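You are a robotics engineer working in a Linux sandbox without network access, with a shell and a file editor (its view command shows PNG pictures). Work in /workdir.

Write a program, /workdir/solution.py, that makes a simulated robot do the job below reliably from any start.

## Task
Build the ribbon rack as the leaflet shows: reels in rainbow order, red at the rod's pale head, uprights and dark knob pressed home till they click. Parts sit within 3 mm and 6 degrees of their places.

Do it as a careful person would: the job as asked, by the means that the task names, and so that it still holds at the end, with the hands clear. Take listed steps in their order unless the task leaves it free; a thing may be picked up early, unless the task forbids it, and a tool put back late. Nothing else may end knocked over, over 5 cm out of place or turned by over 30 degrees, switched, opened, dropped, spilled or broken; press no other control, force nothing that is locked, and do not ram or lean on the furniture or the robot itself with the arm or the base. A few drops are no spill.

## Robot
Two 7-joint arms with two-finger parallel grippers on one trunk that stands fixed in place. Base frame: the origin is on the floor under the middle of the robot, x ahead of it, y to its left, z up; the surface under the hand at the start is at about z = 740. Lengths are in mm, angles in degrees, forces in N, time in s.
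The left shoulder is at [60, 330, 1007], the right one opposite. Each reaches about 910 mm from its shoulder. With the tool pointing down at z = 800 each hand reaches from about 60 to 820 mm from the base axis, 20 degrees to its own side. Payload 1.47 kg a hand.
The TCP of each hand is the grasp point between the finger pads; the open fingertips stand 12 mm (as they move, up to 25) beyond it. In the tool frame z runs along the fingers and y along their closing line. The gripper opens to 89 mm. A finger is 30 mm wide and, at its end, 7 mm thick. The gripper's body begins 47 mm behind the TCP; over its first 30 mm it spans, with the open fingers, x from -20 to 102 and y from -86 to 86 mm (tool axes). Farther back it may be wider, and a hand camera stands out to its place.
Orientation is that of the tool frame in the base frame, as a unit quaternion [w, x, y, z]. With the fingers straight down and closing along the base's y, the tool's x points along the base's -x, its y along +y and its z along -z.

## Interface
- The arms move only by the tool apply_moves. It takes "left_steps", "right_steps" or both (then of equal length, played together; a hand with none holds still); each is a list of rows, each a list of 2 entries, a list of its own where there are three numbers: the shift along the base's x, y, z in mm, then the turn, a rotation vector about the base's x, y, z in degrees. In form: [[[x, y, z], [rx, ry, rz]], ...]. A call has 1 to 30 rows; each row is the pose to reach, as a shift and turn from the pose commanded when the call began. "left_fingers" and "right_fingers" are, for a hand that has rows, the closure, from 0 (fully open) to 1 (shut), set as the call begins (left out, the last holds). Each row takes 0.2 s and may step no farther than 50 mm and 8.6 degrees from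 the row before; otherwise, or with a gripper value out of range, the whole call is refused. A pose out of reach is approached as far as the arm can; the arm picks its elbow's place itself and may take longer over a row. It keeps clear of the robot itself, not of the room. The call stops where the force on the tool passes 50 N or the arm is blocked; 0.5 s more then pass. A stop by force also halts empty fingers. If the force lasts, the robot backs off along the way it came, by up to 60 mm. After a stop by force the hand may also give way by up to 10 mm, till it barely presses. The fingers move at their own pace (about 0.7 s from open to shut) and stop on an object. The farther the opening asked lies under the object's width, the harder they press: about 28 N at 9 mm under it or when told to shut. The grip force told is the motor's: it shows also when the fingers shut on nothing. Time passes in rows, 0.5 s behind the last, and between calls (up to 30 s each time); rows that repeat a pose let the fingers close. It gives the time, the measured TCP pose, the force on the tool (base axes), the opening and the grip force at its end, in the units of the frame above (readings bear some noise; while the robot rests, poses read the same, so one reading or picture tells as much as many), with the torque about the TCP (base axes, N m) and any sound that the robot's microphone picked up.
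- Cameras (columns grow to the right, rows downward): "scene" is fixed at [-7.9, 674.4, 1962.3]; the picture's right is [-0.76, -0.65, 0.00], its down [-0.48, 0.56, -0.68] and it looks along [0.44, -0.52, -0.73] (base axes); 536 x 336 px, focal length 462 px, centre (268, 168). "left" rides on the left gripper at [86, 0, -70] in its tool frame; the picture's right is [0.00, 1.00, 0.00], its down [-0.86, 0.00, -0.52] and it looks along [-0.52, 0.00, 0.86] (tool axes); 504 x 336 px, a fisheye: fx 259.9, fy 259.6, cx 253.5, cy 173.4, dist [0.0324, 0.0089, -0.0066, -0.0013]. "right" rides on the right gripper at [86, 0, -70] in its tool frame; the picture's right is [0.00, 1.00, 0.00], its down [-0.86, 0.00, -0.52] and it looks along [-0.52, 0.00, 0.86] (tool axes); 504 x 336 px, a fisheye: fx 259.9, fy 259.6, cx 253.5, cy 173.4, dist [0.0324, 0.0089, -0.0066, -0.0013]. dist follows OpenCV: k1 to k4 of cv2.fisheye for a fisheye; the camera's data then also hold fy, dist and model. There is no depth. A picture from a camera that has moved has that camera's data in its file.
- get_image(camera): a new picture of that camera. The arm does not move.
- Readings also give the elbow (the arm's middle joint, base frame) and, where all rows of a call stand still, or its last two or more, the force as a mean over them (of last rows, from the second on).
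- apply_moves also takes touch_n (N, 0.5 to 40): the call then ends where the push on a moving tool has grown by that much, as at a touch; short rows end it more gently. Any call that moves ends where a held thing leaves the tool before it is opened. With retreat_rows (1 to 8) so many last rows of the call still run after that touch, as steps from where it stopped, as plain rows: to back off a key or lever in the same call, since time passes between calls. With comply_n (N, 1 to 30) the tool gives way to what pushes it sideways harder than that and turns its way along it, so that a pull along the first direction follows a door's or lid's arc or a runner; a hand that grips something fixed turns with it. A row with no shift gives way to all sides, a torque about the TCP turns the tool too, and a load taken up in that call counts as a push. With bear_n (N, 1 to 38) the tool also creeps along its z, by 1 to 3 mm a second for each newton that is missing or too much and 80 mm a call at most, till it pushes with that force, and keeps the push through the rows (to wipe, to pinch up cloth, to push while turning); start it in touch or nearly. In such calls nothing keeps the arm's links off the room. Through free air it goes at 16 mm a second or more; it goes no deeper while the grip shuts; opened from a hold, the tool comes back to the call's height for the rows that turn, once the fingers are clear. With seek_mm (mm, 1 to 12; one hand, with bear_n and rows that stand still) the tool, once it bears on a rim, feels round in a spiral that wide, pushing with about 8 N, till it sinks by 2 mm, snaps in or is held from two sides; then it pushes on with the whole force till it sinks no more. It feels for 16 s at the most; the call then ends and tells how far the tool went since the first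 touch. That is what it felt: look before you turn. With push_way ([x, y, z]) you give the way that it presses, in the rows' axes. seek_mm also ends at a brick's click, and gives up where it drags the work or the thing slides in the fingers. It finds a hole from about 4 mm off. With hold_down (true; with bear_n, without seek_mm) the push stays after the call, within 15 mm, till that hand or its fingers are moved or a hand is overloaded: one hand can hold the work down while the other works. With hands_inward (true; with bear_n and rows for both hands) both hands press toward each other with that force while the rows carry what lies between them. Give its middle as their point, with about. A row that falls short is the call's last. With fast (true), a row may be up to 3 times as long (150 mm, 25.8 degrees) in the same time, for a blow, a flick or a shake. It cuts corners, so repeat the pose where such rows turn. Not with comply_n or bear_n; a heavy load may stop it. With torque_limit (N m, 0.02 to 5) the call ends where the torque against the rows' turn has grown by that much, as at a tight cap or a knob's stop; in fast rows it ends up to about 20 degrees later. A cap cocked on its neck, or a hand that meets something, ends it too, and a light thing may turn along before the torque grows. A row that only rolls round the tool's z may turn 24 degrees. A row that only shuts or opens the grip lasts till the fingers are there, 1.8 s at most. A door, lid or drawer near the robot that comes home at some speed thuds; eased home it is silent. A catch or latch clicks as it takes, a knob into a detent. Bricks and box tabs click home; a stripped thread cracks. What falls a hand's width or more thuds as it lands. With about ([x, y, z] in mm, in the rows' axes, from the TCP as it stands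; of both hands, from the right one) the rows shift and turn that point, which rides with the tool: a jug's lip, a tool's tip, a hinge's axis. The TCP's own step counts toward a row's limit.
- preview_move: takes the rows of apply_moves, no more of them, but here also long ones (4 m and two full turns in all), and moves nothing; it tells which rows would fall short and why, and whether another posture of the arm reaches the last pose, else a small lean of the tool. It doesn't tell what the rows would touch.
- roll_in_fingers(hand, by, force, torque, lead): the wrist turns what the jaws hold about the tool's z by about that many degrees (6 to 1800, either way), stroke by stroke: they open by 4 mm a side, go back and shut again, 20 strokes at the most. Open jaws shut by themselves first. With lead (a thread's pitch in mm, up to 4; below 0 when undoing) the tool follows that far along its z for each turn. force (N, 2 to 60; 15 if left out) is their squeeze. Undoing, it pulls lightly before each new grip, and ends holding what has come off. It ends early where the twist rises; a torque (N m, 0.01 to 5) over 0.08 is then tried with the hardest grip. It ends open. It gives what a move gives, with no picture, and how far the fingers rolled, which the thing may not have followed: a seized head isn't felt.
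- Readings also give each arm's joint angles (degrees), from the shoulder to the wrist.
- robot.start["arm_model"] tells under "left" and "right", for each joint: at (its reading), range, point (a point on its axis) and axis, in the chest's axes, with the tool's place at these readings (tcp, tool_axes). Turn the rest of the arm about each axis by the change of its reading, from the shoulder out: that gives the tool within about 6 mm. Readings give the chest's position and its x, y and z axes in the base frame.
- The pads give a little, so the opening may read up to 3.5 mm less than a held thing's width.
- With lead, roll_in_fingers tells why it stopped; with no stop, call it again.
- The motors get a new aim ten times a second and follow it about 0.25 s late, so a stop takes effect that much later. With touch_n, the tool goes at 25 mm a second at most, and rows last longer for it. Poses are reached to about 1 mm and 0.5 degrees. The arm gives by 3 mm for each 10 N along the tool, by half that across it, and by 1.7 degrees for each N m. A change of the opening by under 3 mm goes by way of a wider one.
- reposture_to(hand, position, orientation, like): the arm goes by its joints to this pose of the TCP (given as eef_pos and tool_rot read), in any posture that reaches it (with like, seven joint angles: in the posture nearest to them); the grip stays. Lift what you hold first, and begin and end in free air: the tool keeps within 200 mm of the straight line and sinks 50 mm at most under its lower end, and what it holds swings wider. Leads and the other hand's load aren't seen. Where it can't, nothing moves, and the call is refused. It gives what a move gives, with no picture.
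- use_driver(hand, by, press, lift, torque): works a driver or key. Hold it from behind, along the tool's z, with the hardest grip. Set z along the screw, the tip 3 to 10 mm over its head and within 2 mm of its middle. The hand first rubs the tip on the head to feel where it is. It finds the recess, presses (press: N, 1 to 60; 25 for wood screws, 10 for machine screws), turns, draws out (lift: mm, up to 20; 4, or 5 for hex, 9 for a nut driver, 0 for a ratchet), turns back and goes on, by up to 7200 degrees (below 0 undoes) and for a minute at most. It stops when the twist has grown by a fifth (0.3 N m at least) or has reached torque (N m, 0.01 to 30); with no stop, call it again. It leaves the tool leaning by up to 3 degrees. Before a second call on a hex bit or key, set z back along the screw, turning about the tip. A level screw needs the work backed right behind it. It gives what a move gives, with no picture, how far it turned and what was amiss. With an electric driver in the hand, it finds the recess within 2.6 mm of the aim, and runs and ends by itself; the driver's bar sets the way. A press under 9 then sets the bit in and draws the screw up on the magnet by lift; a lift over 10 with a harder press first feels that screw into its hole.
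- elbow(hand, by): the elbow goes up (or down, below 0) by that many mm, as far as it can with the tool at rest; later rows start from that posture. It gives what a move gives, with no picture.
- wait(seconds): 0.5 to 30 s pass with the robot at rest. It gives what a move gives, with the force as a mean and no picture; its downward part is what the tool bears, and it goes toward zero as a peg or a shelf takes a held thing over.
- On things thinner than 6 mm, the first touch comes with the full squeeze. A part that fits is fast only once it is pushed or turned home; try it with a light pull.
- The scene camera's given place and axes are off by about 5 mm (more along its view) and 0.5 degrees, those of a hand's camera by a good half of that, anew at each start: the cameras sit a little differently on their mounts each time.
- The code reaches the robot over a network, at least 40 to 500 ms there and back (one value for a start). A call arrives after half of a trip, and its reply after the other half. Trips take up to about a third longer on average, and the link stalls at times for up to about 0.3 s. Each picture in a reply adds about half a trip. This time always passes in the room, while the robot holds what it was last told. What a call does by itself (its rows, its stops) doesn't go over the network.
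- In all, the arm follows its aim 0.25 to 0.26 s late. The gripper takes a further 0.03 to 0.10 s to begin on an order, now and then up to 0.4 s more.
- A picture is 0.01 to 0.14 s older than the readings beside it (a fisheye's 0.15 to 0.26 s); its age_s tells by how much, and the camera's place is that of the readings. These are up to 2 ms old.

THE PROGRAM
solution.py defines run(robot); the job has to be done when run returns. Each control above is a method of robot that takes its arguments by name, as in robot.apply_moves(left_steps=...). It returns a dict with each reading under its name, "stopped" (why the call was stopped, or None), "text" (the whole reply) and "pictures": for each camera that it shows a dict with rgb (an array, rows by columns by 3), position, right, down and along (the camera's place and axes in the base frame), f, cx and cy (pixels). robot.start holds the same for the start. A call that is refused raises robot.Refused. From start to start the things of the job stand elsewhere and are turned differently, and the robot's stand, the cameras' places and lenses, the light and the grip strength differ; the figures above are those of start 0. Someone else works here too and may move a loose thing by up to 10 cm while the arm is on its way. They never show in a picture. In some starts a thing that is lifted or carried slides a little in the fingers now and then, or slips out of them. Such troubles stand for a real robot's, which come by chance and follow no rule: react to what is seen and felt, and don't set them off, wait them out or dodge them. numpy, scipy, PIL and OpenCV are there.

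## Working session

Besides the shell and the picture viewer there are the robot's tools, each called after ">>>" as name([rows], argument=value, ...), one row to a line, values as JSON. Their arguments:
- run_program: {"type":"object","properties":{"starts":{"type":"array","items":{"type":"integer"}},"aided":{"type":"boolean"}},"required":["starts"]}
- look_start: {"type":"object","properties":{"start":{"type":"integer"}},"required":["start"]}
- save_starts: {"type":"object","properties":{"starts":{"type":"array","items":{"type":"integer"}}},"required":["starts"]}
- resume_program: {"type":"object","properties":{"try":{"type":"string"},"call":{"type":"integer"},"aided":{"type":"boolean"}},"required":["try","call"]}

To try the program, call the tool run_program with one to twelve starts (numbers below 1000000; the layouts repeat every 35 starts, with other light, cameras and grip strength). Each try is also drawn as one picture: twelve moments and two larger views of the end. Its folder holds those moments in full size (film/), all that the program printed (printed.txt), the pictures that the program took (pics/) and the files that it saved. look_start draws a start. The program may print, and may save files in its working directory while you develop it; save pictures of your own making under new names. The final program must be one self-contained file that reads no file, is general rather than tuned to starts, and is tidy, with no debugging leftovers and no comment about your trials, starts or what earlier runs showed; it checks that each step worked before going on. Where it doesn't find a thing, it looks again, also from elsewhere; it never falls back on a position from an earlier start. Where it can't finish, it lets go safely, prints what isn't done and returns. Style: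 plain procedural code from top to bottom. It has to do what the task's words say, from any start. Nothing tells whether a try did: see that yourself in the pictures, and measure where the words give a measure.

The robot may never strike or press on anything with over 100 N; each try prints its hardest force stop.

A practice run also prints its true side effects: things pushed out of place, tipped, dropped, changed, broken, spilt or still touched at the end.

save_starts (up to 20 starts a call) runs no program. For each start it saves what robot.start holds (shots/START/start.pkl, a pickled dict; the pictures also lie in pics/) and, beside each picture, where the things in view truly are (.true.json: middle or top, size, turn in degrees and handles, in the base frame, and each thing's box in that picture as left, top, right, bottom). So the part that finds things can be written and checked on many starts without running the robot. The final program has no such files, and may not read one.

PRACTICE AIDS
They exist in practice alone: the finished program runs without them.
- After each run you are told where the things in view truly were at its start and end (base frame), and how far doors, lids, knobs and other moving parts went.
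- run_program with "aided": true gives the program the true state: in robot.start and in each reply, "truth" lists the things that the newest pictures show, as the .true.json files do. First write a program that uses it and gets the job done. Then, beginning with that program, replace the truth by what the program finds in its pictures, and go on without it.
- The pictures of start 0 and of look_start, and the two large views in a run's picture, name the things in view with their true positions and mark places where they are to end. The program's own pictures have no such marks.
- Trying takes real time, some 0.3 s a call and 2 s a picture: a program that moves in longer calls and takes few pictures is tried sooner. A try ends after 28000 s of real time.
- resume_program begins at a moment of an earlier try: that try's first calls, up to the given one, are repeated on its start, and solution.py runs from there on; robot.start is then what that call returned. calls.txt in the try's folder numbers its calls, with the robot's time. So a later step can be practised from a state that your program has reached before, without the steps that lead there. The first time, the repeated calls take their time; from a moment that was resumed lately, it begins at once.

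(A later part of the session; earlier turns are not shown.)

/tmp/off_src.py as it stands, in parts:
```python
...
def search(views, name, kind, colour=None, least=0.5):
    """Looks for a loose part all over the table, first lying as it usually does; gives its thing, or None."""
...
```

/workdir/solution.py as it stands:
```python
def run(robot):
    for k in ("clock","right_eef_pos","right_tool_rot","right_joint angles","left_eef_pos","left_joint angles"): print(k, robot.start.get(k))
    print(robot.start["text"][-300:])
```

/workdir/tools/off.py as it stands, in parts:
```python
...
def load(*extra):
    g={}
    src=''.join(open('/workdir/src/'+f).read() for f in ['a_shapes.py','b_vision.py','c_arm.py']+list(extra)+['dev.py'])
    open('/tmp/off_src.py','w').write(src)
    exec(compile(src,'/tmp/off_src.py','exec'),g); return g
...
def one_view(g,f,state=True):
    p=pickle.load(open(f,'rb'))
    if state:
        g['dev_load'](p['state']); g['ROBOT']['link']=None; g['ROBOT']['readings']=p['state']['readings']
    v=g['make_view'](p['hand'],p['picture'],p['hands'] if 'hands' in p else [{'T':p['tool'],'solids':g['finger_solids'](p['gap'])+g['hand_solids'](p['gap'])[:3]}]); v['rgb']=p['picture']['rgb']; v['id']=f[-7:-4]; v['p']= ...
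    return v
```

```bash
cd /workdir; export OMP_NUM_THREADS=1 OPENBLAS_NUM_THREADS=1; cat > /tmp/p1.py <<'EOF'
import sys; sys.path.insert(0,'/workdir/tools')
from off import *
import numpy as np
g=load('d_track.py','e_grasp.py','f_job.py')
v=one_view(g,'/workdir/runs/035_start145/v313.pkl')
R=g['ROBOT']; W=g['WORLD']
print(R['readings']['left_joint angles'],R['readings']['left_eef_pos'],R['readings']['right_joint angles'],R['readings']['right_eef_pos'])
def trace(hand,a,b,without):
    J=np.linspace(a,b,16); P,Rr,_,_=g['arm_pose'](hand,J)
    tools=[g['pose'](p,r) for p,r in zip(P,Rr)]
    f,h=g['hand_room'](tools,g['gap_of'](hand),without)
    ar=g['arm_room'](hand,J,without,[g['joints_of'](g['other_hand'](hand))])
    for i in range(16): print(P[i].round(), '%.0f %.0f %.0f'%(f[i],h[i],ar[i]))
trace('left',np.array([-1.7, 27.9, -0.8, 95.4, 34.7, 62.9, -110.2]),np.array([33.2, 8.8, 2.8, 125.4, 118.0, -1.3, -117.7]),['knob'])
print()
trace('right',np.array([56.5, 33.7, -3.4, 95.9, -43.7, 79.4, 133.4]),np.array([14.1, 34.9, 0.8, 93.0, 50.0, 52.8, 72.9]),['knob'])
EOF
python3 /tmp/p1.py; grep -n "def hand_solids" -A16 src/a_shapes.py
```

```text
[32.2, 8.9, 3.8, 125.5, 117.5, -1.4, -116.9] [543.0, 67.8, 905.7] [14.0, 35.0, 0.7, 92.9, 50.3, 53.0, 72.6] [644.2, -56.2, 863.4]
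[643. 250. 892.] 30 30 65
[653. 218. 901.] 30 30 65
[660. 190. 911.] 30 30 65
[665. 165. 920.] 30 30 65
[667. 142. 929.] 30 30 65
[668. 123. 936.] 30 30 65
[667. 107. 942.] 30 30 65
[663.  93. 946.] 30 30 65
[657.  82. 948.] 30 30 65
[648.  74. 947.] 30 30 65
[638.  68. 945.] 30 30 65
[624.  65. 940.] 30 30 65
[608.  63. 934.] 30 30 65
[589.  63. 926.] 30 30 65
[568.  64. 917.] 30 30 65
[543.  67. 907.] 30 30 65

[491. -18. 865.] 30 30 -100
[487. -26. 850.] 30 30 -97
[484. -31. 836.] 30 30 -85
[481. -33. 826.] 30 30 -67
[481. -33. 818.] 30 30 -63
[482. -31. 812.] 30 30 -49
[486. -28. 808.] 28 30 -44
[493. -24. 808.] 28 30 -29
[503. -21. 809.] 30 30 -18
[516. -18. 812.] 30 30 -12
[532. -17. 818.] 30 30 -3
[551. -19. 824.] 30 30 10
[572. -23. 833.] 30 30 28
[595. -30. 842.] 18 30 50
[619. -41. 853.] 22 30 65
[644. -56. 864.] 30 30 65
142:def hand_solids(gap):
143-    """The links of the fingers, the gripper's body and the camera on its stalk."""
144-    tip, pad, knuckle = finger_reach(gap), gap / 2, 86 - 0.3 * (OPEN - gap)
145-    links = [block((-14, 14), (s * pad, s * knuckle), (-70, tip - 30), [((0, s, 1), (0, s * knuckle, -46))])
146-             for s in (-1, 1)]
147-    body = block((-38, 38), (-54, 54), (-155, -43), [((s, 0, 0.16), (24 * s, 0, -43)) for s in (-1, 1)])
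148-    camera = block((73, 112), (-16, 16), (-102, -63), [((-0.52, 0, 0.86), (86, 0, -70)), ((0.86, 0, 0.52), (102, 0, -64))])
149-    return links + [body, camera, block((-59, -30), (-22, 22), (-118, -77)), block((35, 80), (-8, 8), (-128, -92))]
150-
151-
152-def depth(solid, points):
153-    """The distance of points from a solid; below 0 inside it."""
154-    beyond = points @ solid["planes"][:, :3].T - solid["planes"][:, 3]
155-    if solid["radius"]:
156-        beyond = np.c_[beyond, length(points[:, 1:]) - solid["radius"]]
157-    return length(np.maximum(beyond, 0)) + np.minimum(beyond.max(1), 0)
158-
```

>>> resume_program(try="035_start145", call=324)

```text
start 145: the program ran to its end; ended at 525 s after 0 calls; force stops 0; side effects: rr knob is still touched; picture: runs/040_start145/film.png
truly, at the start (base frame, mm): ribbon rack base middle [659.0, 28.0, 769.0], turned 5.0 degrees; ribbon rod middle [552.0, 311.0, 774.0], turned 0.0 degrees; red ribbon reel middle [636.0, -246.0, 761.0], turned -90.0 degrees; orange ribbon reel middle [471.0, 64.0, 761.0], turned 101.0 degrees; yellow ribbon reel middle [723.0, -100.0, 761.0], turned -90.0 degrees; green ribbon reel middle [456.0, -157.0, 760.0], turned 149.0 degrees; blue ribbon reel middle [741.0, -172.0, 761.0], turned 8.0 degrees; purple ribbon reel middle [644.0, -93.0, 761.0], turned -66.0 degrees; walnut upright middle [723.0, 378.0, 790.0], turned -90.0 degrees; walnut upright middle [723.0, 322.0, 790.0], turned -90.0 degrees; walnut end knob middle [497.0, -26.0, 758.0], turned 26.0 degrees; grey project board middle [623.0, 100.0, 744.0], turned -90.0 degrees; rod cradle middle [553.0, 320.0, 762.0], turned -90.0 degrees; pink baby t-shirt middle [677.0, -397.0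, 773.0]; upright holder middle [723.0, 350.0, 758.0], turned -90.0 degrees
truly, at the end (base frame, mm): ribbon rack base middle [644.0, 98.0, 769.0], turned -90.0 degrees; ribbon rod middle [644.0, 99.0, 808.0], turned 0.0 degrees; red ribbon reel middle [644.0, 157.0, 808.0], turned -180.0 degrees; orange ribbon reel middle [644.0, 132.0, 808.0], turned 0.0 degrees; yellow ribbon reel middle [644.0, 107.0, 808.0], turned -180.0 degrees; green ribbon reel middle [644.0, 81.0, 808.0], turned -180.0 degrees; blue ribbon reel middle [644.0, 56.0, 808.0], turned 0.0 degrees; purple ribbon reel middle [645.0, 31.0, 808.0], turned 180.0 degrees; walnut upright middle [644.0, 183.0, 792.0], turned -90.0 degrees; walnut upright middle [644.0, 13.0, 792.0], turned -90.0 degrees; walnut end knob middle [644.0, -34.0, 853.0], turned 0.0 degrees; grey project board middle [623.0, 100.0, 744.0], turned -90.0 degrees; ribbon rack leaflet middle [896.0, 95.0, 873.0], turned -89.0 degrees; rod cradle middle [553.0, 320.0, 762.0], turned -90.0 degrees; pink baby t-shirt middle [677.0, -397.0, 773.0]; upright holder middle [723.0, 350.0, 758.0], turned -90.0 degrees
clock 525.3
right_eef_pos [643.7, -56.1, 863.6]
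right_tool_rot [-0.24, 0.666, -0.665, -0.24]
right_joint angles [13.9, 34.8, 1.1, 93.2, 50.0, 52.7, 72.8]
left_eef_pos [520.8, 7.5, 905.9]
left_joint angles [28.9, 8.6, 9.0, 127.9, -83.0, 23.8, 105.9]
taken
```

```bash
cd /workdir; grep -h "TROUBLE" runs/0[0-3]*/log.txt | sed 's/^\[[0-9]*\] //' | sed -E 's/(red|orange|yellow|green|blue|purple)/REEL/g; s/upright [12]/upright/g' | sort | uniq -c | sort -rn | head -30; grep -l "base is not where" runs/0[0-3]*/log.txt runs/0[0-3]*/printed.txt
```

```text
     48 TROUBLE REEL the REEL left the fingers
     19 TROUBLE upright no hand could take the upright where it lay
     16 TROUBLE upright the upright left the fingers
     15 TROUBLE REEL the REEL lies badly in the fingers
     14 TROUBLE base the base is not where it was
     11 TROUBLE rod the base is not where it was
     10 TROUBLE upright no hand has room for the work
      9 TROUBLE knob the base is not where it was
      8 TROUBLE REEL the REEL is nowhere to be seen
      7 TROUBLE rod no hand could take the rod where it lay
      6 TROUBLE upright the upright lies badly in the fingers
      6 TROUBLE upright the upright is not where it was
      6 TROUBLE upright the left hand cannot reach where it has to go
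      6 TROUBLE rod the rod left the fingers
      6 TROUBLE rod the rod is nowhere to be seen
      6 TROUBLE knob the knob left the fingers
      6 TROUBLE base the rod is not at its place
      6 TROUBLE REEL the right hand did not get where it had to go
      6 TROUBLE REEL the left hand did not get where it had to go
      5 TROUBLE upright the right hand cannot look at the rack
      5 TROUBLE rod the rod did not go all the way through
      4 TROUBLE rod no hand has room for the work
      4 TROUBLE REEL the REEL is not where it was
      3 TROUBLE upright the upright did not click into its slot
      3 TROUBLE upright the base is not where it was
      3 TROUBLE upright no hand can take the upright where it lies
      3 TROUBLE rod the rod is not where it was
      3 TROUBLE rod the rod did not go into the upright's hole
      3 TROUBLE knob the knob is not where it was
      3 TROUBLE base the REEL is not at its place
runs/016_start2/log.txt
runs/018_start17/log.txt
runs/021_start68/log.txt
runs/030_start74/log.txt
runs/035_start136/log.txt
runs/035_start138/log.txt
runs/035_start145/log.txt
runs/016_start2/printed.txt
runs/018_start17/printed.txt
runs/021_start68/printed.txt
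runs/030_start74/printed.txt
runs/035_start136/printed.txt
runs/035_start138/printed.txt
runs/035_start145/printed.txt
```

```bash
cd /workdir; for r in 016_start2 018_start17 021_start68 030_start74; do echo == $r; n=$(grep -n "TROUBLE.*base is not" runs/$r/log.txt | head -1 | cut -d: -f1); sed -n "$((n-4)),$((n+6))p" runs/$r/log.txt | cut -c1-200; done; echo; echo "large base corrections:"; grep "fit base" runs/02[0-9]*/log.txt runs/03[0-5]*/log.txt | python3 -c "
import sys,re,numpy as np
for l in sys.stdin:
    m=re.search(r'q (\S+) \d+ by \[(.*?)\] \[(.*?)\]',l)
    if not m: continue
    q=float(m[1]); d=np.array(m[2].split(),float); r=np.array(m[3].split(),float)
    if q>0.55 and (np.hypot(*d[:2])>5 or abs(r[2])>1.5 or q<0.62): print(l.strip()[:150])
" | head -70
```

```text
== 016_start2
[81] fit purple q 0.85 1 by [ 0.32  0.27 -0.21] [ 0.01 -0.01 -0.  ]
[81] fit knob q 0.71 1 by [1.08 0.71 0.1 ] [ 0.02  0.01 -0.  ]
[81] fit rod q 0.69 1 by [-0.35 -0.19 -0.11] [ 0.09 -0.    0.42]
[86] fit base q 0.33 1 by [-2.54 -4.37 -1.14] [ 0.    0.   -0.17]
[86] TROUBLE upright 1 the base is not where it was
[92] press 8 upright 1 [178.98 -54.36  71.02] rot[-0.5  0.1 -5.3] F[-0.8  0.4  7.1] T[-0.02  0.07 -0.01] gap 12.1
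[101] fit base q 0.81 1 by [ -6.63 -12.46  -0.12] [-0.27 -0.13  3.06]
[101] fit holder q 0.89 1 by [ 0.45 -0.14  0.23] [-0.   -0.05  0.04]
[101] fit cradle q 0.70 1 by [0.16 0.35 0.01] [-0.02  0.03  0.56]
[101] fit red q 0.88 1 by [-0.14  0.29 -0.87] [-0.07 -0.04 -0.  ]
[101] fit orange q 0.89 1 by [-0.17  0.43 -0.21] [ 0.01 -0.01 -0.  ]
== 018_start17
[31] == saved s00
[31] site 5.723099035967545 [643.2  51.6 748.7] x[-0.001, 1.0, 0.0] z[-0.0, -0.0, 1.0]
[31] plan base 6.2 right 44
[35] fit base q 0.25 1 by [ 2.11 -1.02  0.36] [0.   0.03 0.08]
[35] TROUBLE base the base is not where it was
[43] fit base q 0.24 1 by [1.3  1.74 1.47] [-0.09 -0.15  0.42]
[43] found again base [652.9  61.8 749.6] x[0.998, 0.062, 0.0] z[-0.0, -0.0, 1.0]
[43] fit holder q 0.79 1 by [-0.01 -0.22 -0.33] [-0.05 -0.05  0.05]
[43] fit cradle q 0.71 1 by [-0.07 -0.34 -0.96] [ 0.06 -0.06  0.15]
[43] fit red q 0.84 1 by [-0.08  1.7   0.83] [-0.07 -0.02 -0.  ]
[43] fit orange q 0.88 1 by [1.34 0.58 0.79] [-0.01 -0.01 -0.  ]
== 021_start68
[368] TROUBLE rod the rod does not go through the holes
[374] fit holder q 0.65 1 by [-1.03  0.37 -0.06] [-0.03 -0.    0.06]
[374] fit cradle q 0.79 1 by [-0.92  0.05 -0.12] [-0.05 -0.03  0.07]
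[379] fit base q 0.41 1 by [-0.6  -1.28  5.78] [-0.   -0.   -1.13]
[379] TROUBLE rod the base is not where it was
[381]    <381 reposture_to stopped (left hand): the held thing left the tool; the commanded pose is now the measured one || 
[381] TROUBLE rod the rod left the fingers
[390] fit holder q 0.80 1 by [ 1.75  0.07 -0.31] [-0.01  0.01  0.03]
[390] fit cradle q 0.35 1 by [ 0.6  -0.91 -0.05] [0.01 0.   0.02]
[390] inspect rod [[584.0, 104.0, 746.0], [520.0, 224.0, 746.0], [553.0, 291.0, 834.0]]
[403] fit rod q 0.32 12 by [576.26 108.47 796.94] [ 40.43 -64.48  86.95]
== 030_start74
[57] plan upright 1 5.9 left 12
[63] fit upright 1 q 0.80 1 by [-1.13 -0.91  0.52] [ 0.   -0.02  0.02]
[67] closed F[ 0.8 -0.3 -1.1] T[ 0.01 -0.02 -0.03] gap 11.9 [-0.56 -0.36  0.24]
[74] fit base q 0.54 1 by [-0.61 -3.75 -0.85] [-0.   -0.   -0.32]
[74] TROUBLE upright 1 the base is not where it was
[80] fit cradle q 0.73 1 by [-1.04 -0.24 -0.15] [0.05 0.02 0.1 ]
[80] fit red q 0.86 1 by [ 0.3   0.95 -0.34] [-0.04 -0.03 -0.  ]
[80] fit orange q 0.87 1 by [0.23 0.57 0.22] [0.03 0.02 0.  ]
[80] fit yellow q 0.87 1 by [-0.05  1.04 -0.03] [-0.01 -0.03 -0.  ]
[80] fit green q 0.85 1 by [ 0.98  1.19 -0.04] [ 0.03  0.03 -0.  ]
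[80] fit blue q 0.88 1 by [-0.09  0.85 -0.08] [-0.01 -0.05  0.  ]

large base corrections:
runs/020_start43/log.txt:[593] fit base q 0.87 1 by [ 1.71  5.66 -0.67] [0.   0.   0.38]
runs/020_start56/log.txt:[460] fit base q 0.87 1 by [0.62 6.74 0.44] [-0.    0.    0.14]
runs/020_start57/log.txt:[535] fit base q 0.89 1 by [1.35 5.17 0.42] [-0.    0.    0.39]
runs/020_start58/log.txt:[481] fit base q 0.87 1 by [ 1.54  6.4  -0.23] [0.   0.   0.19]
runs/020_start60/log.txt:[629] fit base q 0.82 1 by [ 3.14  7.3  -0.35] [-0.01  0.    1.24]
runs/021_start66/log.txt:[539] fit base q 0.86 1 by [0.78 5.24 0.04] [ 0.   -0.   -0.03]
runs/030_start70/log.txt:[418] fit base q 0.85 1 by [ 1.83  5.39 -0.6 ] [-0.    0.    0.02]
runs/030_start71/log.txt:[490] fit base q 0.85 1 by [ 0.22  5.61 -0.14] [-0.   -0.    0.05]
runs/030_start72/log.txt:[435] fit base q 0.87 1 by [-0.18 -5.66  0.35] [ 0.   -0.   -0.13]
runs/030_start74/log.txt:[95] fit base q 0.83 1 by [ -2.69 -11.41  -0.51] [ 0.03 -0.18 -0.24]
runs/030_start78/log.txt:[397] fit base q 0.88 1 by [0.83 5.1  0.03] [-0.    0.    0.15]
runs/032_start120/log.txt:[285] fit base q 0.87 1 by [-0.28 -5.49  0.16] [-0.   -0.   -0.15]
runs/034_start127/log.txt:[327] fit base q 0.85 1 by [ 2.27  5.55 -0.81] [-0.    0.    0.48]
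runs/034_start128/log.txt:[324] fit base q 0.84 1 by [1.34 6.07 0.11] [-0.    0.    0.22]
runs/034_start129/log.txt:[316] fit base q 0.86 1 by [2.15 4.57 0.08] [ 0.   -0.    0.28]
runs/034_start130/log.txt:[331] fit base q 0.84 1 by [2.07 5.96 0.37] [-0.    0.    0.66]
runs/034_start132/log.txt:[335] fit base q 0.84 1 by [ 1.25  6.01 -0.75] [ 0.   -0.    0.38]
runs/034_start133/log.txt:[356] fit base q 0.83 1 by [ 3.07  6.03 -0.16] [ 0.   -0.    0.84]
runs/034_start135/log.txt:[322] fit base q 0.81 1 by [ 2.36  5.95 -0.02] [0.   0.   0.65]
runs/035_start137/log.txt:[275] fit base q 0.61 1 by [ 0.01 -5.15 -1.34] [-0.   -0.    0.09]
runs/035_start137/log.txt:[282] fit base q 0.61 1 by [ 0.01 -1.28  0.49] [ 0.   -0.   -0.09]
runs/035_start137/log.txt:[297] fit base q 0.75 1 by [ 0.57 -5.11  0.7 ] [ 0.    0.   -0.27]
runs/035_start142/log.txt:[337] fit base q 0.87 1 by [0.78 5.44 0.24] [ 0.   -0.    0.34]
runs/035_start143/log.txt:[353] fit base q 0.86 1 by [ 1.6   5.81 -0.04] [-0.   -0.   -0.02]
runs/035_start144/log.txt:[319] fit base q 0.79 1 by [2.54 5.6  0.23] [-0.  -0.   0.5]
runs/035_start147/log.txt:[325] fit base q 0.79 1 by [1.12 6.52 0.15] [ 0.   -0.    0.44]
```

```bash
cd /workdir; sed -n 1,150p src/a_shapes.py; cat tools/blobs.py; cat src/t_drop3.py
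```

```text
"""Builds the ribbon rack of the leaflet: base, uprights, reels, rod, knob.

The parts are found by fitting their shapes to the pictures of the hand cameras.
Lengths are in mm, angles in degrees; a pose is a 4 x 4 matrix in the base frame.
The own frame of every part has x along the rod, toward the rod's head, and z up.
"""
import cv2
import numpy as np
from scipy import ndimage
from scipy.spatial.transform import Rotation

X, Y, Z = np.eye(3)
HANDS = ("left", "right")
RAINBOW = ("red", "orange", "yellow", "green", "blue", "purple")
STANDS = ("base", "holder", "cradle")
SETTING = ("board", "table", "leaflet", "walls", "trunk", "heap")

TABLE_Z = 740.0
BOARD_THICK = 8.7
PLATE_TOP = 20.0        # heights above the foot of the rack's base
AXIS_HEIGHT = 59.0
SLOT_X = 85.0           # from the middle of the base to each upright
REEL_PITCH = 26.0
ROD_LENGTH = 194.5      # from under the head to the end of the brass tip
OPEN = 89.0

WORLD = {}              # name -> thing: its kind, its colour and its pose
ROBOT = {}              # the link, the last readings and what is known of each hand


class Trouble(Exception):
    """A step did not work; the text says why."""


# ---------------------------------------------------------------- poses

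def pose(place=(0, 0, 0), axes=np.eye(3)):
    T = np.eye(4)
    T[:3, :3], T[:3, 3] = axes, place
    return T


def twist(vector):
    return Rotation.from_rotvec(vector, degrees=True).as_matrix()


def turn(axis, angle):
    return pose(axes=twist(np.asarray(axis, float) * angle))


def turn_between(T, goal):
    """The rotation vector, in the base frame, that takes T's axes to the goal's."""
    return Rotation.from_matrix(goal[:3, :3] @ T[:3, :3].T).as_rotvec(degrees=True)


def inverse(T):
    return pose(-T[:3, 3] @ T[:3, :3], T[:3, :3].T)


def carry(T, points):
    return np.asarray(points, float) @ T[:3, :3].T + T[:3, 3]


def shifted(T, shift):
    return pose(T[:3, 3] + shift, T[:3, :3])


def length(vectors):
    return np.linalg.norm(vectors, axis=-1)


def unit(vectors):
    return vectors / (length(vectors)[..., None] + 1e-12)


def angle_between(a, b):
    return np.degrees(np.arccos(np.clip(unit(a) @ unit(b), -1, 1)))


def heading(vector):
    return np.degrees(np.arctan2(vector[1], vector[0]))


def pointing(azimuth, tilt, camera_under=False):
    """Tool axes that point down, raised by tilt toward the azimuth."""
    down = pose(axes=np.diag([1.0, -1.0, -1.0]))
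    return turn(Z, azimuth) @ turn(Y, -tilt) @ down @ turn(Z, 180 * camera_under)


# ---------------------------------------------------------------- solids

def block(x, y, z, cuts=(), radius=0.0):
    """A convex solid: a box, less what lies beyond the cuts and a radius round the x axis."""
    box = np.sort(np.array([x, y, z], float))
    planes = [np.r_[sign * axis, sign * box[i, (sign + 1) // 2]]
              for i, axis in enumerate((X, Y, Z)[:1 if radius else 3]) for sign in (-1, 1)]
    planes += [np.r_[unit(np.array(n, float)), unit(np.array(n, float)) @ at] for n, at in cuts]
    return {"planes": np.array(planes), "radius": radius, "box": box}


def drum(x, radius):
    return block(x, (-radius, radius), (-radius, radius), radius=radius)


SOLIDS = {
    "board": [block((-360, 360), (-160, 160), (-BOARD_THICK, 0))],
    "table": [block((-630, 630), (-380, 420), (-60, -BOARD_THICK))],
    "leaflet": [block((-213, 213), (-380, -168), (-9, 260), [((0, 265, 193), (0, -168, -9))])],
    "walls": [block((-900, 900), (-600, -375), (-9, 900)), block((-900, -625), (-600, 900), (-9, 900)),
              block((630, 900), (-600, 120), (-9, 420))],
    "trunk": [block((-135, 160), (-465, 465), (-60, 0)), block((-135, -65), (-35, 35), (0, 900))]
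             + [block((0, 120), (270 * s, 390 * s), (0, 320)) for s in (-1, 1)],
    "base": [block((-115, 115), (-45, 45), (0, PLATE_TOP))]
            + [block((-78, 78), (0, 22 * s), (PLATE_TOP - 1, 39), [((0, -s, 1.85), (0, 0, 26.9))]) for s in (-1, 1)],
    "holder": [block((-55, 55), (-32, 32), (0, 18))],
    "cradle": [block((-65, 65), (-18, 18), (0, 6))]
              + [block((53 * s, 65 * s), (-18, 18), (0, 20)) for s in (-1, 1)]
              + [block((53 * s, 65 * s), (6 * t, 18 * t), (0, 27)) for s in (-1, 1) for t in (-1, 1)],
    "upright": [drum((-6, 6), 21), block((-6, 6), (-21, 21), (-39, 0)), block((-6, 6), (-15, 15), (-54, -38))],
    "reel": [drum((-12.5, -10.7), 28), drum((10.7, 12.5), 28), drum((-11, 11), 26)],
    "rod": [drum((0, 16), 13), drum((2, 13), 15), drum((-184.5, 0), 5), drum((-ROD_LENGTH, -184), 3)],
    "knob": [drum((-9, 9), 12), drum((-6, 9), 15)],
}


def thing(kind, T, colour=None):
    colour = colour or ("grey" if kind in SETTING else "walnut" if kind in ("upright", "knob") else "wood")
    return {"kind": kind, "T": T, "colour": colour, "solids": SOLIDS[kind]}


def finger_reach(gap):
    """How far the fingertips stand beyond the TCP; they swing on links of 55 mm."""
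    return np.sqrt(55.0 ** 2 - (35.5 - (OPEN - gap) / 2) ** 2) - 30.0


def finger_solids(gap):
    tip, pad = finger_reach(gap), gap / 2
    return [block((-15, 15), (s * pad, s * (pad + thick)), (tip - 46, tip - short))
            for s in (-1, 1) for thick, short in ((7, 0), (13, 14))]


def hand_solids(gap):
    """The links of the fingers, the gripper's body and the camera on its stalk."""
    tip, pad, knuckle = finger_reach(gap), gap / 2, 86 - 0.3 * (OPEN - gap)
    links = [block((-14, 14), (s * pad, s * knuckle), (-70, tip - 30), [((0, s, 1), (0, s * knuckle, -46))])
             for s in (-1, 1)]
    body = block((-38, 38), (-54, 54), (-155, -43), [((s, 0, 0.16), (24 * s, 0, -43)) for s in (-1, 1)])
    camera = block((73, 112), (-16, 16), (-102, -63), [((-0.52, 0, 0.86), (86, 0, -70)), ((0.86, 0, 0.52), (102, 0, -64))])
    return links + [body, camera, block((-59, -30), (-22, 22), (-118, -77)), block((35, 80), (-8, 8), (-128, -92))]

# blobs.py only run:start:what ...  -> src/blob.py ; what = view number or state tag; only = number of steps to do
import sys,pickle,glob,zlib,base64
out=[]
for a in sys.argv[2:]:
    r,s,w=a.split(':'); d='/workdir/runs/%03d_start%s'%(int(r),s)
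    st=pickle.load(open(d+'/v%03d.pkl'%int(w),'rb'))['state'] if w.isdigit() else pickle.load(open(d+'/state_%s.pkl'%w,'rb'))
    st['readings']={k:v for k,v in st['readings'].items() if k not in('truth','text')}
    out.append(base64.b64encode(zlib.compress(pickle.dumps(st)))); print(d.split('/')[-1],'call',st['calls'],'clock',st['readings']['clock'])
open('/workdir/src/blob.py','w').write('\nONLY = %s\nBLOB = %r\n'%(sys.argv[1],out))


import random
_swing = swing
DROPS = {'rng': None, 'done': set(), 'p': {'reel': .25, 'upright': .25, 'rod': .35, 'knob': .4, 'base': .3}}
def swing(hand, goal, joints):
    name = ROBOT[hand]['load']
    if name and name not in DROPS['done']:
        rng = DROPS['rng'] = DROPS['rng'] or random.Random(str(ROBOT['link'].start['left_joint angles']) + str(WORLD['red']['T'][0, 3]))
        if rng.random() < .7:
            DROPS['done'].add(name)
            if rng.random() < DROPS['p'][WORLD[name]['kind']] * 1.15:
                f = rng.uniform(0, .85); now = joints_of(hand); w = ROBOT[hand]['width']
                mids = np.array([now + u * (joints - now) for u in (f, f + .15)]); place, R = arm_pose(hand, mids)[:2]
                _swing(hand, pose(place[0], R[0]), mids[0])
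                note('DROP', name, dev_pose(WORLD[name]['T']))
                move_to(hand, pose(place[1], R[1]), gap=min(OPEN, w + 12), rest=1); move(hand, rest=3, gap=max(0, w - 14))
                return False
    return _swing(hand, goal, joints)
```

>>> resume_program(try="030_start74", call=74)

```text
start 74: the program ran to its end; ended at 132 s after 0 calls; force stops 0; side effects: none; picture: runs/041_start74/film.png
truly, at the start (base frame, mm): ribbon rack base middle [672.0, 29.0, 769.0], turned 75.0 degrees; ribbon rod middle [552.0, 261.0, 774.0], turned 0.0 degrees; red ribbon reel middle [576.0, -270.0, 761.0], turned 125.0 degrees; orange ribbon reel middle [538.0, 10.0, 761.0], turned -90.0 degrees; yellow ribbon reel middle [722.0, -161.0, 761.0], turned -111.0 degrees; green ribbon reel middle [484.0, -164.0, 761.0], turned 57.0 degrees; blue ribbon reel middle [728.0, -250.0, 761.0], turned -90.0 degrees; purple ribbon reel middle [628.0, -140.0, 761.0], turned -90.0 degrees; walnut upright middle [723.0, 328.0, 790.0], turned -90.0 degrees; walnut upright middle [723.0, 272.0, 790.0], turned -90.0 degrees; walnut end knob middle [449.0, -20.0, 749.0], turned -89.0 degrees; rod cradle middle [553.0, 270.0, 762.0], turned -90.0 degrees; grey project board middle [623.0, 50.0, 744.0], turned -90.0 degrees; upright holder middle [723.0, 300.0, 758.0], turned -90.0 degrees
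truly, at the end (base frame, mm): ribbon rack base middle [634.0, -89.0, 769.0], turned 74.0 degrees; ribbon rod middle [552.0, 261.0, 774.0], turned 0.0 degrees; red ribbon reel middle [574.0, -277.0, 761.0], turned 122.0 degrees; orange ribbon reel middle [538.0, 10.0, 761.0], turned -90.0 degrees; yellow ribbon reel middle [722.0, -161.0, 761.0], turned -111.0 degrees; green ribbon reel middle [484.0, -164.0, 761.0], turned 57.0 degrees; blue ribbon reel middle [728.0, -250.0, 761.0], turned -90.0 degrees; purple ribbon reel middle [600.0, -228.0, 761.0], turned -80.0 degrees; walnut upright middle [658.0, -8.0, 792.0], turned -106.0 degrees; walnut upright middle [703.0, -60.0, 768.0], turned -16.0 degrees; walnut end knob middle [449.0, -20.0, 749.0], turned -89.0 degrees; grey project board middle [623.0, 50.0, 744.0], turned -90.0 degrees; ribbon rack leaflet middle [898.0, 77.0, 873.0], turned -89.0 degrees; pink baby t-shirt middle [677.0, -446.0, 773.0]; rod cradle middle [553.0, 270.0, 762.0], turned -90.0 degrees; upright holder middle [723.0, 300.0, 758.0], turned -90.0 degrees
clock 132.4
right_eef_pos [572.1, -162.4, 878.7]
right_tool_rot [-0.21, 0.79, 0.406, 0.409]
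right_joint angles [6.0, 9.7, 3.4, 132.7, 100.3, 35.5, -133.0]
left_eef_pos [647.7, -52.1, 883.4]
left_joint angles [34.4, 42.8, -0.3, 72.2, -4.9, 54.5, 21.2]
taken
```

```bash
cd /workdir; grep -n "fit base\|^\[[0-9]*\] base \[\|site" runs/030_start74/log.txt | head -8 | cut -c1-160; sed -n 44,75p runs/030_start74/calls.txt | tr '\n' ';'; echo; sed -n '/^\[4[0-9]\]/,/^\[75\]/p' runs/030_start74/log.txt | head -24 | cut -c1-220;  echo; grep -n "thread\|fit base\|fit rod\|pushed" runs/035_start136/log.txt | sed -n 9,30p | cut -c1-170; echo;  grep -n "thread\|fit base\|fit rod\|pushed" runs/035_start137/log.txt | sed -n 11,36p | cut -c1-170
```

```text
5:[31] base [672.9  29.7 748.9] x[0.264, 0.965, -0.0] z[-0.0, 0.0, 1.0]
23:[47] fit base q 0.84 1 by [-0.3  -0.15  0.85] [-0.   -0.   -0.05]
27:[57] fit base q 0.83 1 by [ 0.19  0.18 -0.18] [-0.   -0.    0.01]
34:[74] fit base q 0.54 1 by [-0.61 -3.75 -0.85] [-0.   -0.   -0.32]
45:[85] fit base q 0.54 1 by [-0.46 -3.7  -0.99] [-0.   -0.   -0.32]
51:[95] fit base q 0.83 1 by [ -2.69 -11.41  -0.51] [ 0.03 -0.18 -0.24]
83:[122] fit base q 0.86 1 by [-0.13 -0.23  0.15] [-0.15 -0.05 -0.06]
106:[158] fit base q 0.87 1 by [ 0.15 -0.17 -0.36] [-0.04 -0.08 -0.01]
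44 95.0 s reposture_to;45 96.2 s wait;46 96.3 s get_image;47 96.5 s get_image;48 97.7 s apply_moves;49 99.7 s apply_moves;50 100.5 s apply_moves;51 103.3 s apply_moves;52 104.9 s apply_moves;53 106.1 s apply_moves;54 107.0 s apply_moves;55 108.1 s wait;56 108.2 s get_image;57 108.3 s get_image;58 110.1 s apply_moves;59 113.2 s reposture_to;60 115.4 s reposture_to;61 117.6 s apply_moves;62 118.6 s wait;63 118.7 s get_image;64 120.4 s apply_moves;65 122.9 s apply_moves;66 123.8 s apply_moves;67 125.4 s apply_moves;68 127.3 s apply_moves;69 128.6 s reposture_to;70 130.4 s reposture_to;71 134.0 s reposture_to;72 135.1 s wait;73 135.2 s get_image;74 135.3 s get_image;75 137.2 s apply_moves;
[40] closed F[ 0.   0.3 -0.1] T[0.01 0.   0.01] gap 12.1 [-0.2  -0.37  0.28]
[47] fit base q 0.84 1 by [-0.3  -0.15  0.85] [-0.   -0.   -0.05]
[47] fit upright 2 q 0.72 1 by [-0.11  0.07 -0.41] [ 0.07  0.26 -0.  ]
[51]    <51 apply_moves the left tool went since the first touch: [0.3, -0.3, -0.8] | heard: snap | stopped in row 4 (left hand): it sank and bears again, or is held from two sides; the commanded pose is now the measured
[51] press 16 upright 2 [84.84 -0.35 62.66] rot[ 0.5 -0.1 -0.1] F[-0.1 -0.5  0.8] T[-0.01 -0.03  0.  ] gap 12.1
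[57] fit base q 0.83 1 by [ 0.19  0.18 -0.18] [-0.   -0.    0.01]
[57] fit upright 2 q 0.82 1 by [-0.07 -0.01 -0.49] [-0.33  0.06 -0.2 ]
[57] upright 2 [84.97  0.06 59.51] rot[-0.   0.3 -0.2]
[57] == saved s02
[57] plan upright 1 5.9 left 12
[63] fit upright 1 q 0.80 1 by [-1.13 -0.91  0.52] [ 0.   -0.02  0.02]
[67] closed F[ 0.8 -0.3 -1.1] T[ 0.01 -0.02 -0.03] gap 11.9 [-0.56 -0.36  0.24]
[74] fit base q 0.54 1 by [-0.61 -3.75 -0.85] [-0.   -0.   -0.32]
[74] TROUBLE upright 1 the base is not where it was
[80] fit cradle q 0.73 1 by [-1.04 -0.24 -0.15] [0.05 0.02 0.1 ]
[80] fit red q 0.86 1 by [ 0.3   0.95 -0.34] [-0.04 -0.03 -0.  ]
[80] fit orange q 0.87 1 by [0.23 0.57 0.22] [0.03 0.02 0.  ]
[80] fit yellow q 0.87 1 by [-0.05  1.04 -0.03] [-0.01 -0.03 -0.  ]
[80] fit green q 0.85 1 by [ 0.98  1.19 -0.04] [ 0.03  0.03 -0.  ]
[80] fit blue q 0.88 1 by [-0.09  0.85 -0.08] [-0.01 -0.05  0.  ]
[80] fit purple q 0.85 1 by [-0.14  0.71 -0.01] [ 0.01 -0.02  0.  ]
[80] fit knob q 0.66 1 by [1.34 1.53 0.43] [ 0.01  0.02 -0.  ]
[80] fit rod q 0.67 1 by [-0.96 -0.61 -0.67] [ 0.11 -0.   -0.02]
[85] fit base q 0.54 1 by [-0.46 -3.7  -0.99] [-0.   -0.   -0.32]

85:[181] fit base q 0.77 1 by [ 0.56  0.09 -0.1 ] [-0.    0.    0.03]
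95:[209] fit base q 0.81 1 by [ 0.19  0.02 -0.15] [-0.    0.    0.01]
105:[241] fit base q 0.81 1 by [0.29 0.22 0.08] [-0.    0.    0.02]
115:[267] fit base q 0.78 1 by [0.26 0.07 0.19] [-0.   0.   0.1]
122:[277] fit rod q 0.71 1 by [-1.56  1.02 -1.8 ] [ 0.01 -0.    0.16]
124:[288] fit base q 0.82 1 by [ 0.26 -0.29  0.11] [-0.    0.    0.32]
125:[288] fit rod q 0.79 1 by [-0.28 -2.44  2.46] [-0.27  0.02  0.04]
126:[292] fit base q 0.80 1 by [ 0.21 -0.05 -0.44] [ 0.   -0.   -0.09]
127:[292] fit rod q 0.69 1 by [ 0.07 -0.67  1.86] [-0.02 -0.01  0.1 ]
128:[295] thread rod [239.91   0.57  60.34] rot[-0.2  0.   0.2] F[-0.5 -0.4  0.2] T[ 0.01 -0.02  0.03] gap 10.1
129:[296] thread rod [211.79   0.19  60.61] rot[-0.2  0.2  0.2] F[0.3 0.9 1. ] T[0.02 0.   0.04] gap 10.1
130:[297] thread rod [202.32   0.    61.04] rot[-0.2  0.   0.2] F[-0.5  3.9  1.3] T[-0.02 -0.01 -0.1 ] gap 10.1
131:[298] thread rod [196.9    0.04  61.06] rot[-0.3  0.1  0.3] F[-0.9  2.1  1.7] T[-0.03 -0.04  0.  ] gap 10.1
132:[299] thread rod [189.69   0.99  61.22] rot[-0.3  0.   0.4] F[0.9 2.1 1.9] T[-0.05 -0.03  0.05] gap 10.1
133:[300] thread rod [186.51   0.69  61.48] rot[-0.3 -0.1  0.3] F[-0.4  3.2  2. ] T[0. 0. 0.] gap 10.1
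134:[303] fit base q 0.78 1 by [-0.51 -0.56  1.74] [ 0.  -0.  -0.1]
135:[303] fit rod q 0.67 1 by [-0.37  0.09  0.11] [ 0.63  0.   -0.09]
136:[306] thread rod [182.07   0.23  59.84] rot[ 0.3 -0.  -0. ] F[-1.   0.8 -1.7] T[ 0.2  -0.04  0.04] gap 10.1
137:[307] thread rod [175.57   0.26  59.94] rot[ 0.3 -0.  -0. ] F[-0.1  1.1 -2.6] T[ 0.18  0.01 -0.01] gap 10.1
139:[314] fit base q 0.49 1 by [-0.31  0.09  0.32] [ 0.   -0.   -0.07]
144:[329] fit base q 0.46 1 by [-0.3   0.4   0.04] [ 0.   -0.   -0.01]
149:[344] fit base q 0.47 1 by [-0.43  0.55  0.59] [ 0.   -0.   -0.07]

102:[243] fit rod q 0.72 1 by [-0.36 -0.88 -0.64] [ 0.02  0.   -0.08]
104:[254] fit base q 0.85 1 by [-0.84 -0.59  2.1 ] [-0.   -0.    0.08]
105:[254] fit rod q 0.77 1 by [ 0.41  0.41 -1.28] [-0.32 -0.02 -0.08]
106:[258] fit base q 0.84 1 by [-0.12 -0.05  0.44] [-0.   -0.    0.03]
107:[258] fit rod q 0.73 1 by [ 0.09 -0.17 -0.77] [-0.2  -0.   -0.11]
108:[264] thread rod [244.76  -0.51  59.87] rot[-0.1  0.2 -0.1] F[-1.1  0.4  0.4] T[ 0.07 -0.01 -0.03] gap 9.9
109:[265] thread rod [207.95   0.6   60.04] rot[-0.1 -0.2 -0.2] F[ 0.1  0.6 -1.5] T[0.07 0.03 0.01] gap 9.9
110:[266] thread rod [193.43   0.47  59.68] rot[-0.  -0.1 -0.2] F[-1.1  0.4 -2.1] T[ 0.17  0.04 -0.07] gap 9.9
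111:[267] thread rod [184.52   0.01  59.58] rot[-0.  -0.1 -0.2] F[-0.2  1.  -3.2] T[ 0.14 -0.04 -0.02] gap 9.9
112:[268] thread rod [174.69   0.19  58.45] rot[-0.1  0.1 -0. ] F[-0.1  0.5 -0.4] T[0.02 0.   0.02] gap 9.9
114:[275] fit base q 0.61 1 by [ 0.01 -5.15 -1.34] [-0.   -0.    0.09]
115:[275] fit rod q 0.78 2 by [0.26 5.23 1.28] [-0.01 -0.   -0.04]
116:[282] fit base q 0.61 1 by [ 0.01 -1.28  0.49] [ 0.   -0.   -0.09]
117:[283] fit rod q 0.70 5 by [0.   0.02 0.21] [ 0.02  0.   -0.03]
118:[283] pushed to 91.97503953122728 rod [91.02 -0.   59.71] rot[-0. -0. -0.]
123:[297] fit base q 0.75 1 by [ 0.57 -5.11  0.7 ] [ 0.    0.   -0.27]
128:[317] fit base q 0.89 1 by [0.86 4.21 0.09] [ 0.   -0.    0.42]
131:[330] fit base q 0.87 1 by [ 0.08  0.05 -0.02] [ 0.   -0.   -0.01]
134:[333] fit base q 0.87 1 by [-0.    0.    0.08] [ 0.   -0.   -0.01]
```

>>> resume_program(try="030_start74", call=69)

```text
start 74: the program ran to its end; ended at 126 s after 0 calls; force stops 0; side effects: rr upright1 is still touched; picture: runs/042_start74/film.png
truly, at the start (base frame, mm): ribbon rack base middle [672.0, 29.0, 769.0], turned 75.0 degrees; ribbon rod middle [552.0, 261.0, 774.0], turned 0.0 degrees; red ribbon reel middle [576.0, -270.0, 761.0], turned 125.0 degrees; orange ribbon reel middle [538.0, 10.0, 761.0], turned -90.0 degrees; yellow ribbon reel middle [722.0, -161.0, 761.0], turned -111.0 degrees; green ribbon reel middle [484.0, -164.0, 761.0], turned 57.0 degrees; blue ribbon reel middle [728.0, -250.0, 761.0], turned -90.0 degrees; purple ribbon reel middle [628.0, -140.0, 761.0], turned -90.0 degrees; walnut upright middle [723.0, 328.0, 790.0], turned -90.0 degrees; walnut upright middle [723.0, 272.0, 790.0], turned -90.0 degrees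; walnut end knob middle [449.0, -20.0, 749.0], turned -89.0 degrees; rod cradle middle [553.0, 270.0, 762.0], turned -90.0 degrees; grey project board middle [623.0, 50.0, 744.0], turned -90.0 degrees; upright holder middle [723.0, 300.0, 758.0], turned -90.0 degrees
truly, at the end (base frame, mm): ribbon rack base middle [671.0, 21.0, 769.0], turned 74.0 degrees; ribbon rod middle [552.0, 261.0, 774.0], turned 0.0 degrees; red ribbon reel middle [576.0, -270.0, 761.0], turned 125.0 degrees; orange ribbon reel middle [538.0, 10.0, 761.0], turned -90.0 degrees; yellow ribbon reel middle [722.0, -161.0, 761.0], turned -111.0 degrees; green ribbon reel middle [484.0, -164.0, 761.0], turned 57.0 degrees; blue ribbon reel middle [728.0, -250.0, 761.0], turned -90.0 degrees; purple ribbon reel middle [628.0, -140.0, 761.0], turned -90.0 degrees; walnut upright middle [694.0, 102.0, 792.0], turned -106.0 degrees; walnut upright middle [710.0, 110.0, 865.0], turned -98.0 degrees; walnut end knob middle [449.0, -20.0, 749.0], turned -89.0 degrees; grey project board middle [623.0, 50.0, 744.0], turned -90.0 degrees; ribbon rack leaflet middle [898.0, 77.0, 873.0], turned -89.0 degrees; upright holder middle [723.0, 300.0, 758.0], turned -90.0 degrees; rod cradle middle [553.0, 270.0, 762.0], turned -90.0 degrees; pink baby t-shirt middle [677.0, -446.0, 773.0]
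clock 126.0
right_eef_pos [379.7, -355.5, 1049.7]
right_tool_rot [0.0, 0.999, -0.001, 0.044]
right_joint angles [-8.3, -35.6, 2.6, 136.2, 2.1, 74.3, -6.5]
left_eef_pos [708.5, 110.3, 920.6]
left_joint angles [19.1, 36.5, 0.5, 76.7, -3.6, 55.6, 13.5]
-0.2, 1.2]
right_ft_torque: [-0.02, -0.02, -0.03]
right_finger_gap: 89.0
right_grip_force: 0.0
right_joint angles: [-8.3, -35.6, 2.6, 136.2, 2.1, 74.3, -6.5]
right_elbow: [-67.2, -310.0, 1280.9]
chest position: [0.2, 0.2, 1007.0]
chest axes: [[1.0, -0.0001, 0.0], [0.0001, 1.0, 0.0], [0.0, 0.0, 1.0]]
```

>>> resume_program(try="030_start74", call=70)

```text
start 74: the program ran to its end; ended at 128 s after 0 calls; force stops 0; side effects: none; picture: runs/043_start74/film.png
truly, at the start (base frame, mm): ribbon rack base middle [672.0, 29.0, 769.0], turned 75.0 degrees; ribbon rod middle [552.0, 261.0, 774.0], turned 0.0 degrees; red ribbon reel middle [576.0, -270.0, 761.0], turned 125.0 degrees; orange ribbon reel middle [538.0, 10.0, 761.0], turned -90.0 degrees; yellow ribbon reel middle [722.0, -161.0, 761.0], turned -111.0 degrees; green ribbon reel middle [484.0, -164.0, 761.0], turned 57.0 degrees; blue ribbon reel middle [728.0, -250.0, 761.0], turned -90.0 degrees; purple ribbon reel middle [628.0, -140.0, 761.0], turned -90.0 degrees; walnut upright middle [723.0, 328.0, 790.0], turned -90.0 degrees; walnut upright middle [723.0, 272.0, 790.0], turned -90.0 degrees; walnut end knob middle [449.0, -20.0, 749.0], turned -89.0 degrees; rod cradle middle [553.0, 270.0, 762.0], turned -90.0 degrees; grey project board middle [623.0, 50.0, 744.0], turned -90.0 degrees; upright holder middle [723.0, 300.0, 758.0], turned -90.0 degrees
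truly, at the end (base frame, mm): ribbon rack base middle [634.0, -89.0, 769.0], turned 74.0 degrees; ribbon rod middle [552.0, 261.0, 774.0], turned 0.0 degrees; red ribbon reel middle [574.0, -277.0, 761.0], turned 122.0 degrees; orange ribbon reel middle [538.0, 10.0, 761.0], turned -90.0 degrees; yellow ribbon reel middle [722.0, -161.0, 761.0], turned -111.0 degrees; green ribbon reel middle [484.0, -164.0, 761.0], turned 57.0 degrees; blue ribbon reel middle [728.0, -250.0, 761.0], turned -90.0 degrees; purple ribbon reel middle [600.0, -228.0, 761.0], turned -80.0 degrees; walnut upright middle [658.0, -8.0, 792.0], turned -106.0 degrees; walnut upright middle [703.0, -60.0, 768.0], turned -16.0 degrees; walnut end knob middle [449.0, -20.0, 749.0], turned -89.0 degrees; grey project board middle [623.0, 50.0, 744.0], turned -90.0 degrees; ribbon rack leaflet middle [898.0, 77.0, 873.0], turned -89.0 degrees; rod cradle middle [553.0, 270.0, 762.0], turned -90.0 degrees; upright holder middle [723.0, 300.0, 758.0], turned -90.0 degrees; pink baby t-shirt middle [677.0, -446.0, 773.0]
clock 127.5
right_eef_pos [379.6, -355.5, 1049.7]
right_tool_rot [0.0, 0.999, 0.0, 0.044]
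right_joint angles [-8.3, -35.6, 2.6, 136.2, 2.1, 74.3, -6.6]
left_eef_pos [648.0, -52.0, 883.6]
left_joint angles [34.4, 42.8, -0.3, 72.2, -4.9, 54.4, 21.2]
joint angles: [-8.3, -35.6, 2.6, 136.2, 2.1, 74.3, -6.6]
right_elbow: [-67.2, -310.0, 1280.9]
chest position: [0.1, 0.3, 1007.0]
chest axes: [[1.0, 0.0, 0.0001], [0.0, 1.0, -0.0001], [-0.0001, 0.0001, 1.0]]
stopped (left hand): the held thing left the tool; the commanded pose is now the measured one
```

```bash
cd /workdir; tail -25 runs/030_start74/solution.py | cut -c1-200; grep -n DROP runs/030_start74/log.txt
```

```text
            steps.pop(0)
        print("The ribbon rack is built.")
    except (Trouble, robot.Refused) as trouble:
        print("Not done: %s; %s." % (", ".join("%s (%s)" % (step[1].__name__, step[0]) for step in steps), trouble))
    clear_hands()
    dev_report()  #dev


import random
_swing = swing
DROPS = {'rng': None, 'done': set(), 'p': {'reel': .25, 'upright': .25, 'rod': .35, 'knob': .4, 'base': .3}}
def swing(hand, goal, joints):
    name = ROBOT[hand]['load']
    if name and name not in DROPS['done']:
        rng = DROPS['rng'] = DROPS['rng'] or random.Random(str(ROBOT['link'].start['left_joint angles']) + str(WORLD['red']['T'][0, 3]))
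        if rng.random() < .7:
            DROPS['done'].add(name)
            if rng.random() < DROPS['p'][WORLD[name]['kind']] * 1.15:
                f = rng.uniform(0, .85); now = joints_of(hand); w = ROBOT[hand]['width']
                mids = np.array([now + u * (joints - now) for u in (f, f + .15)]); place, R = arm_pose(hand, mids)[:2]
                _swing(hand, pose(place[0], R[0]), mids[0])
                note('DROP', name, dev_pose(WORLD[name]['T']))
                move_to(hand, pose(place[1], R[1]), gap=min(OPEN, w + 12), rest=1); move(hand, rest=3, gap=max(0, w - 14))
                return False
    return _swing(hand, goal, joints)
193:[347] DROP blue [621.3 -38.8 869.1] x[0.069, 0.962, -0.264] z[-0.028, 0.267, 0.963]
```

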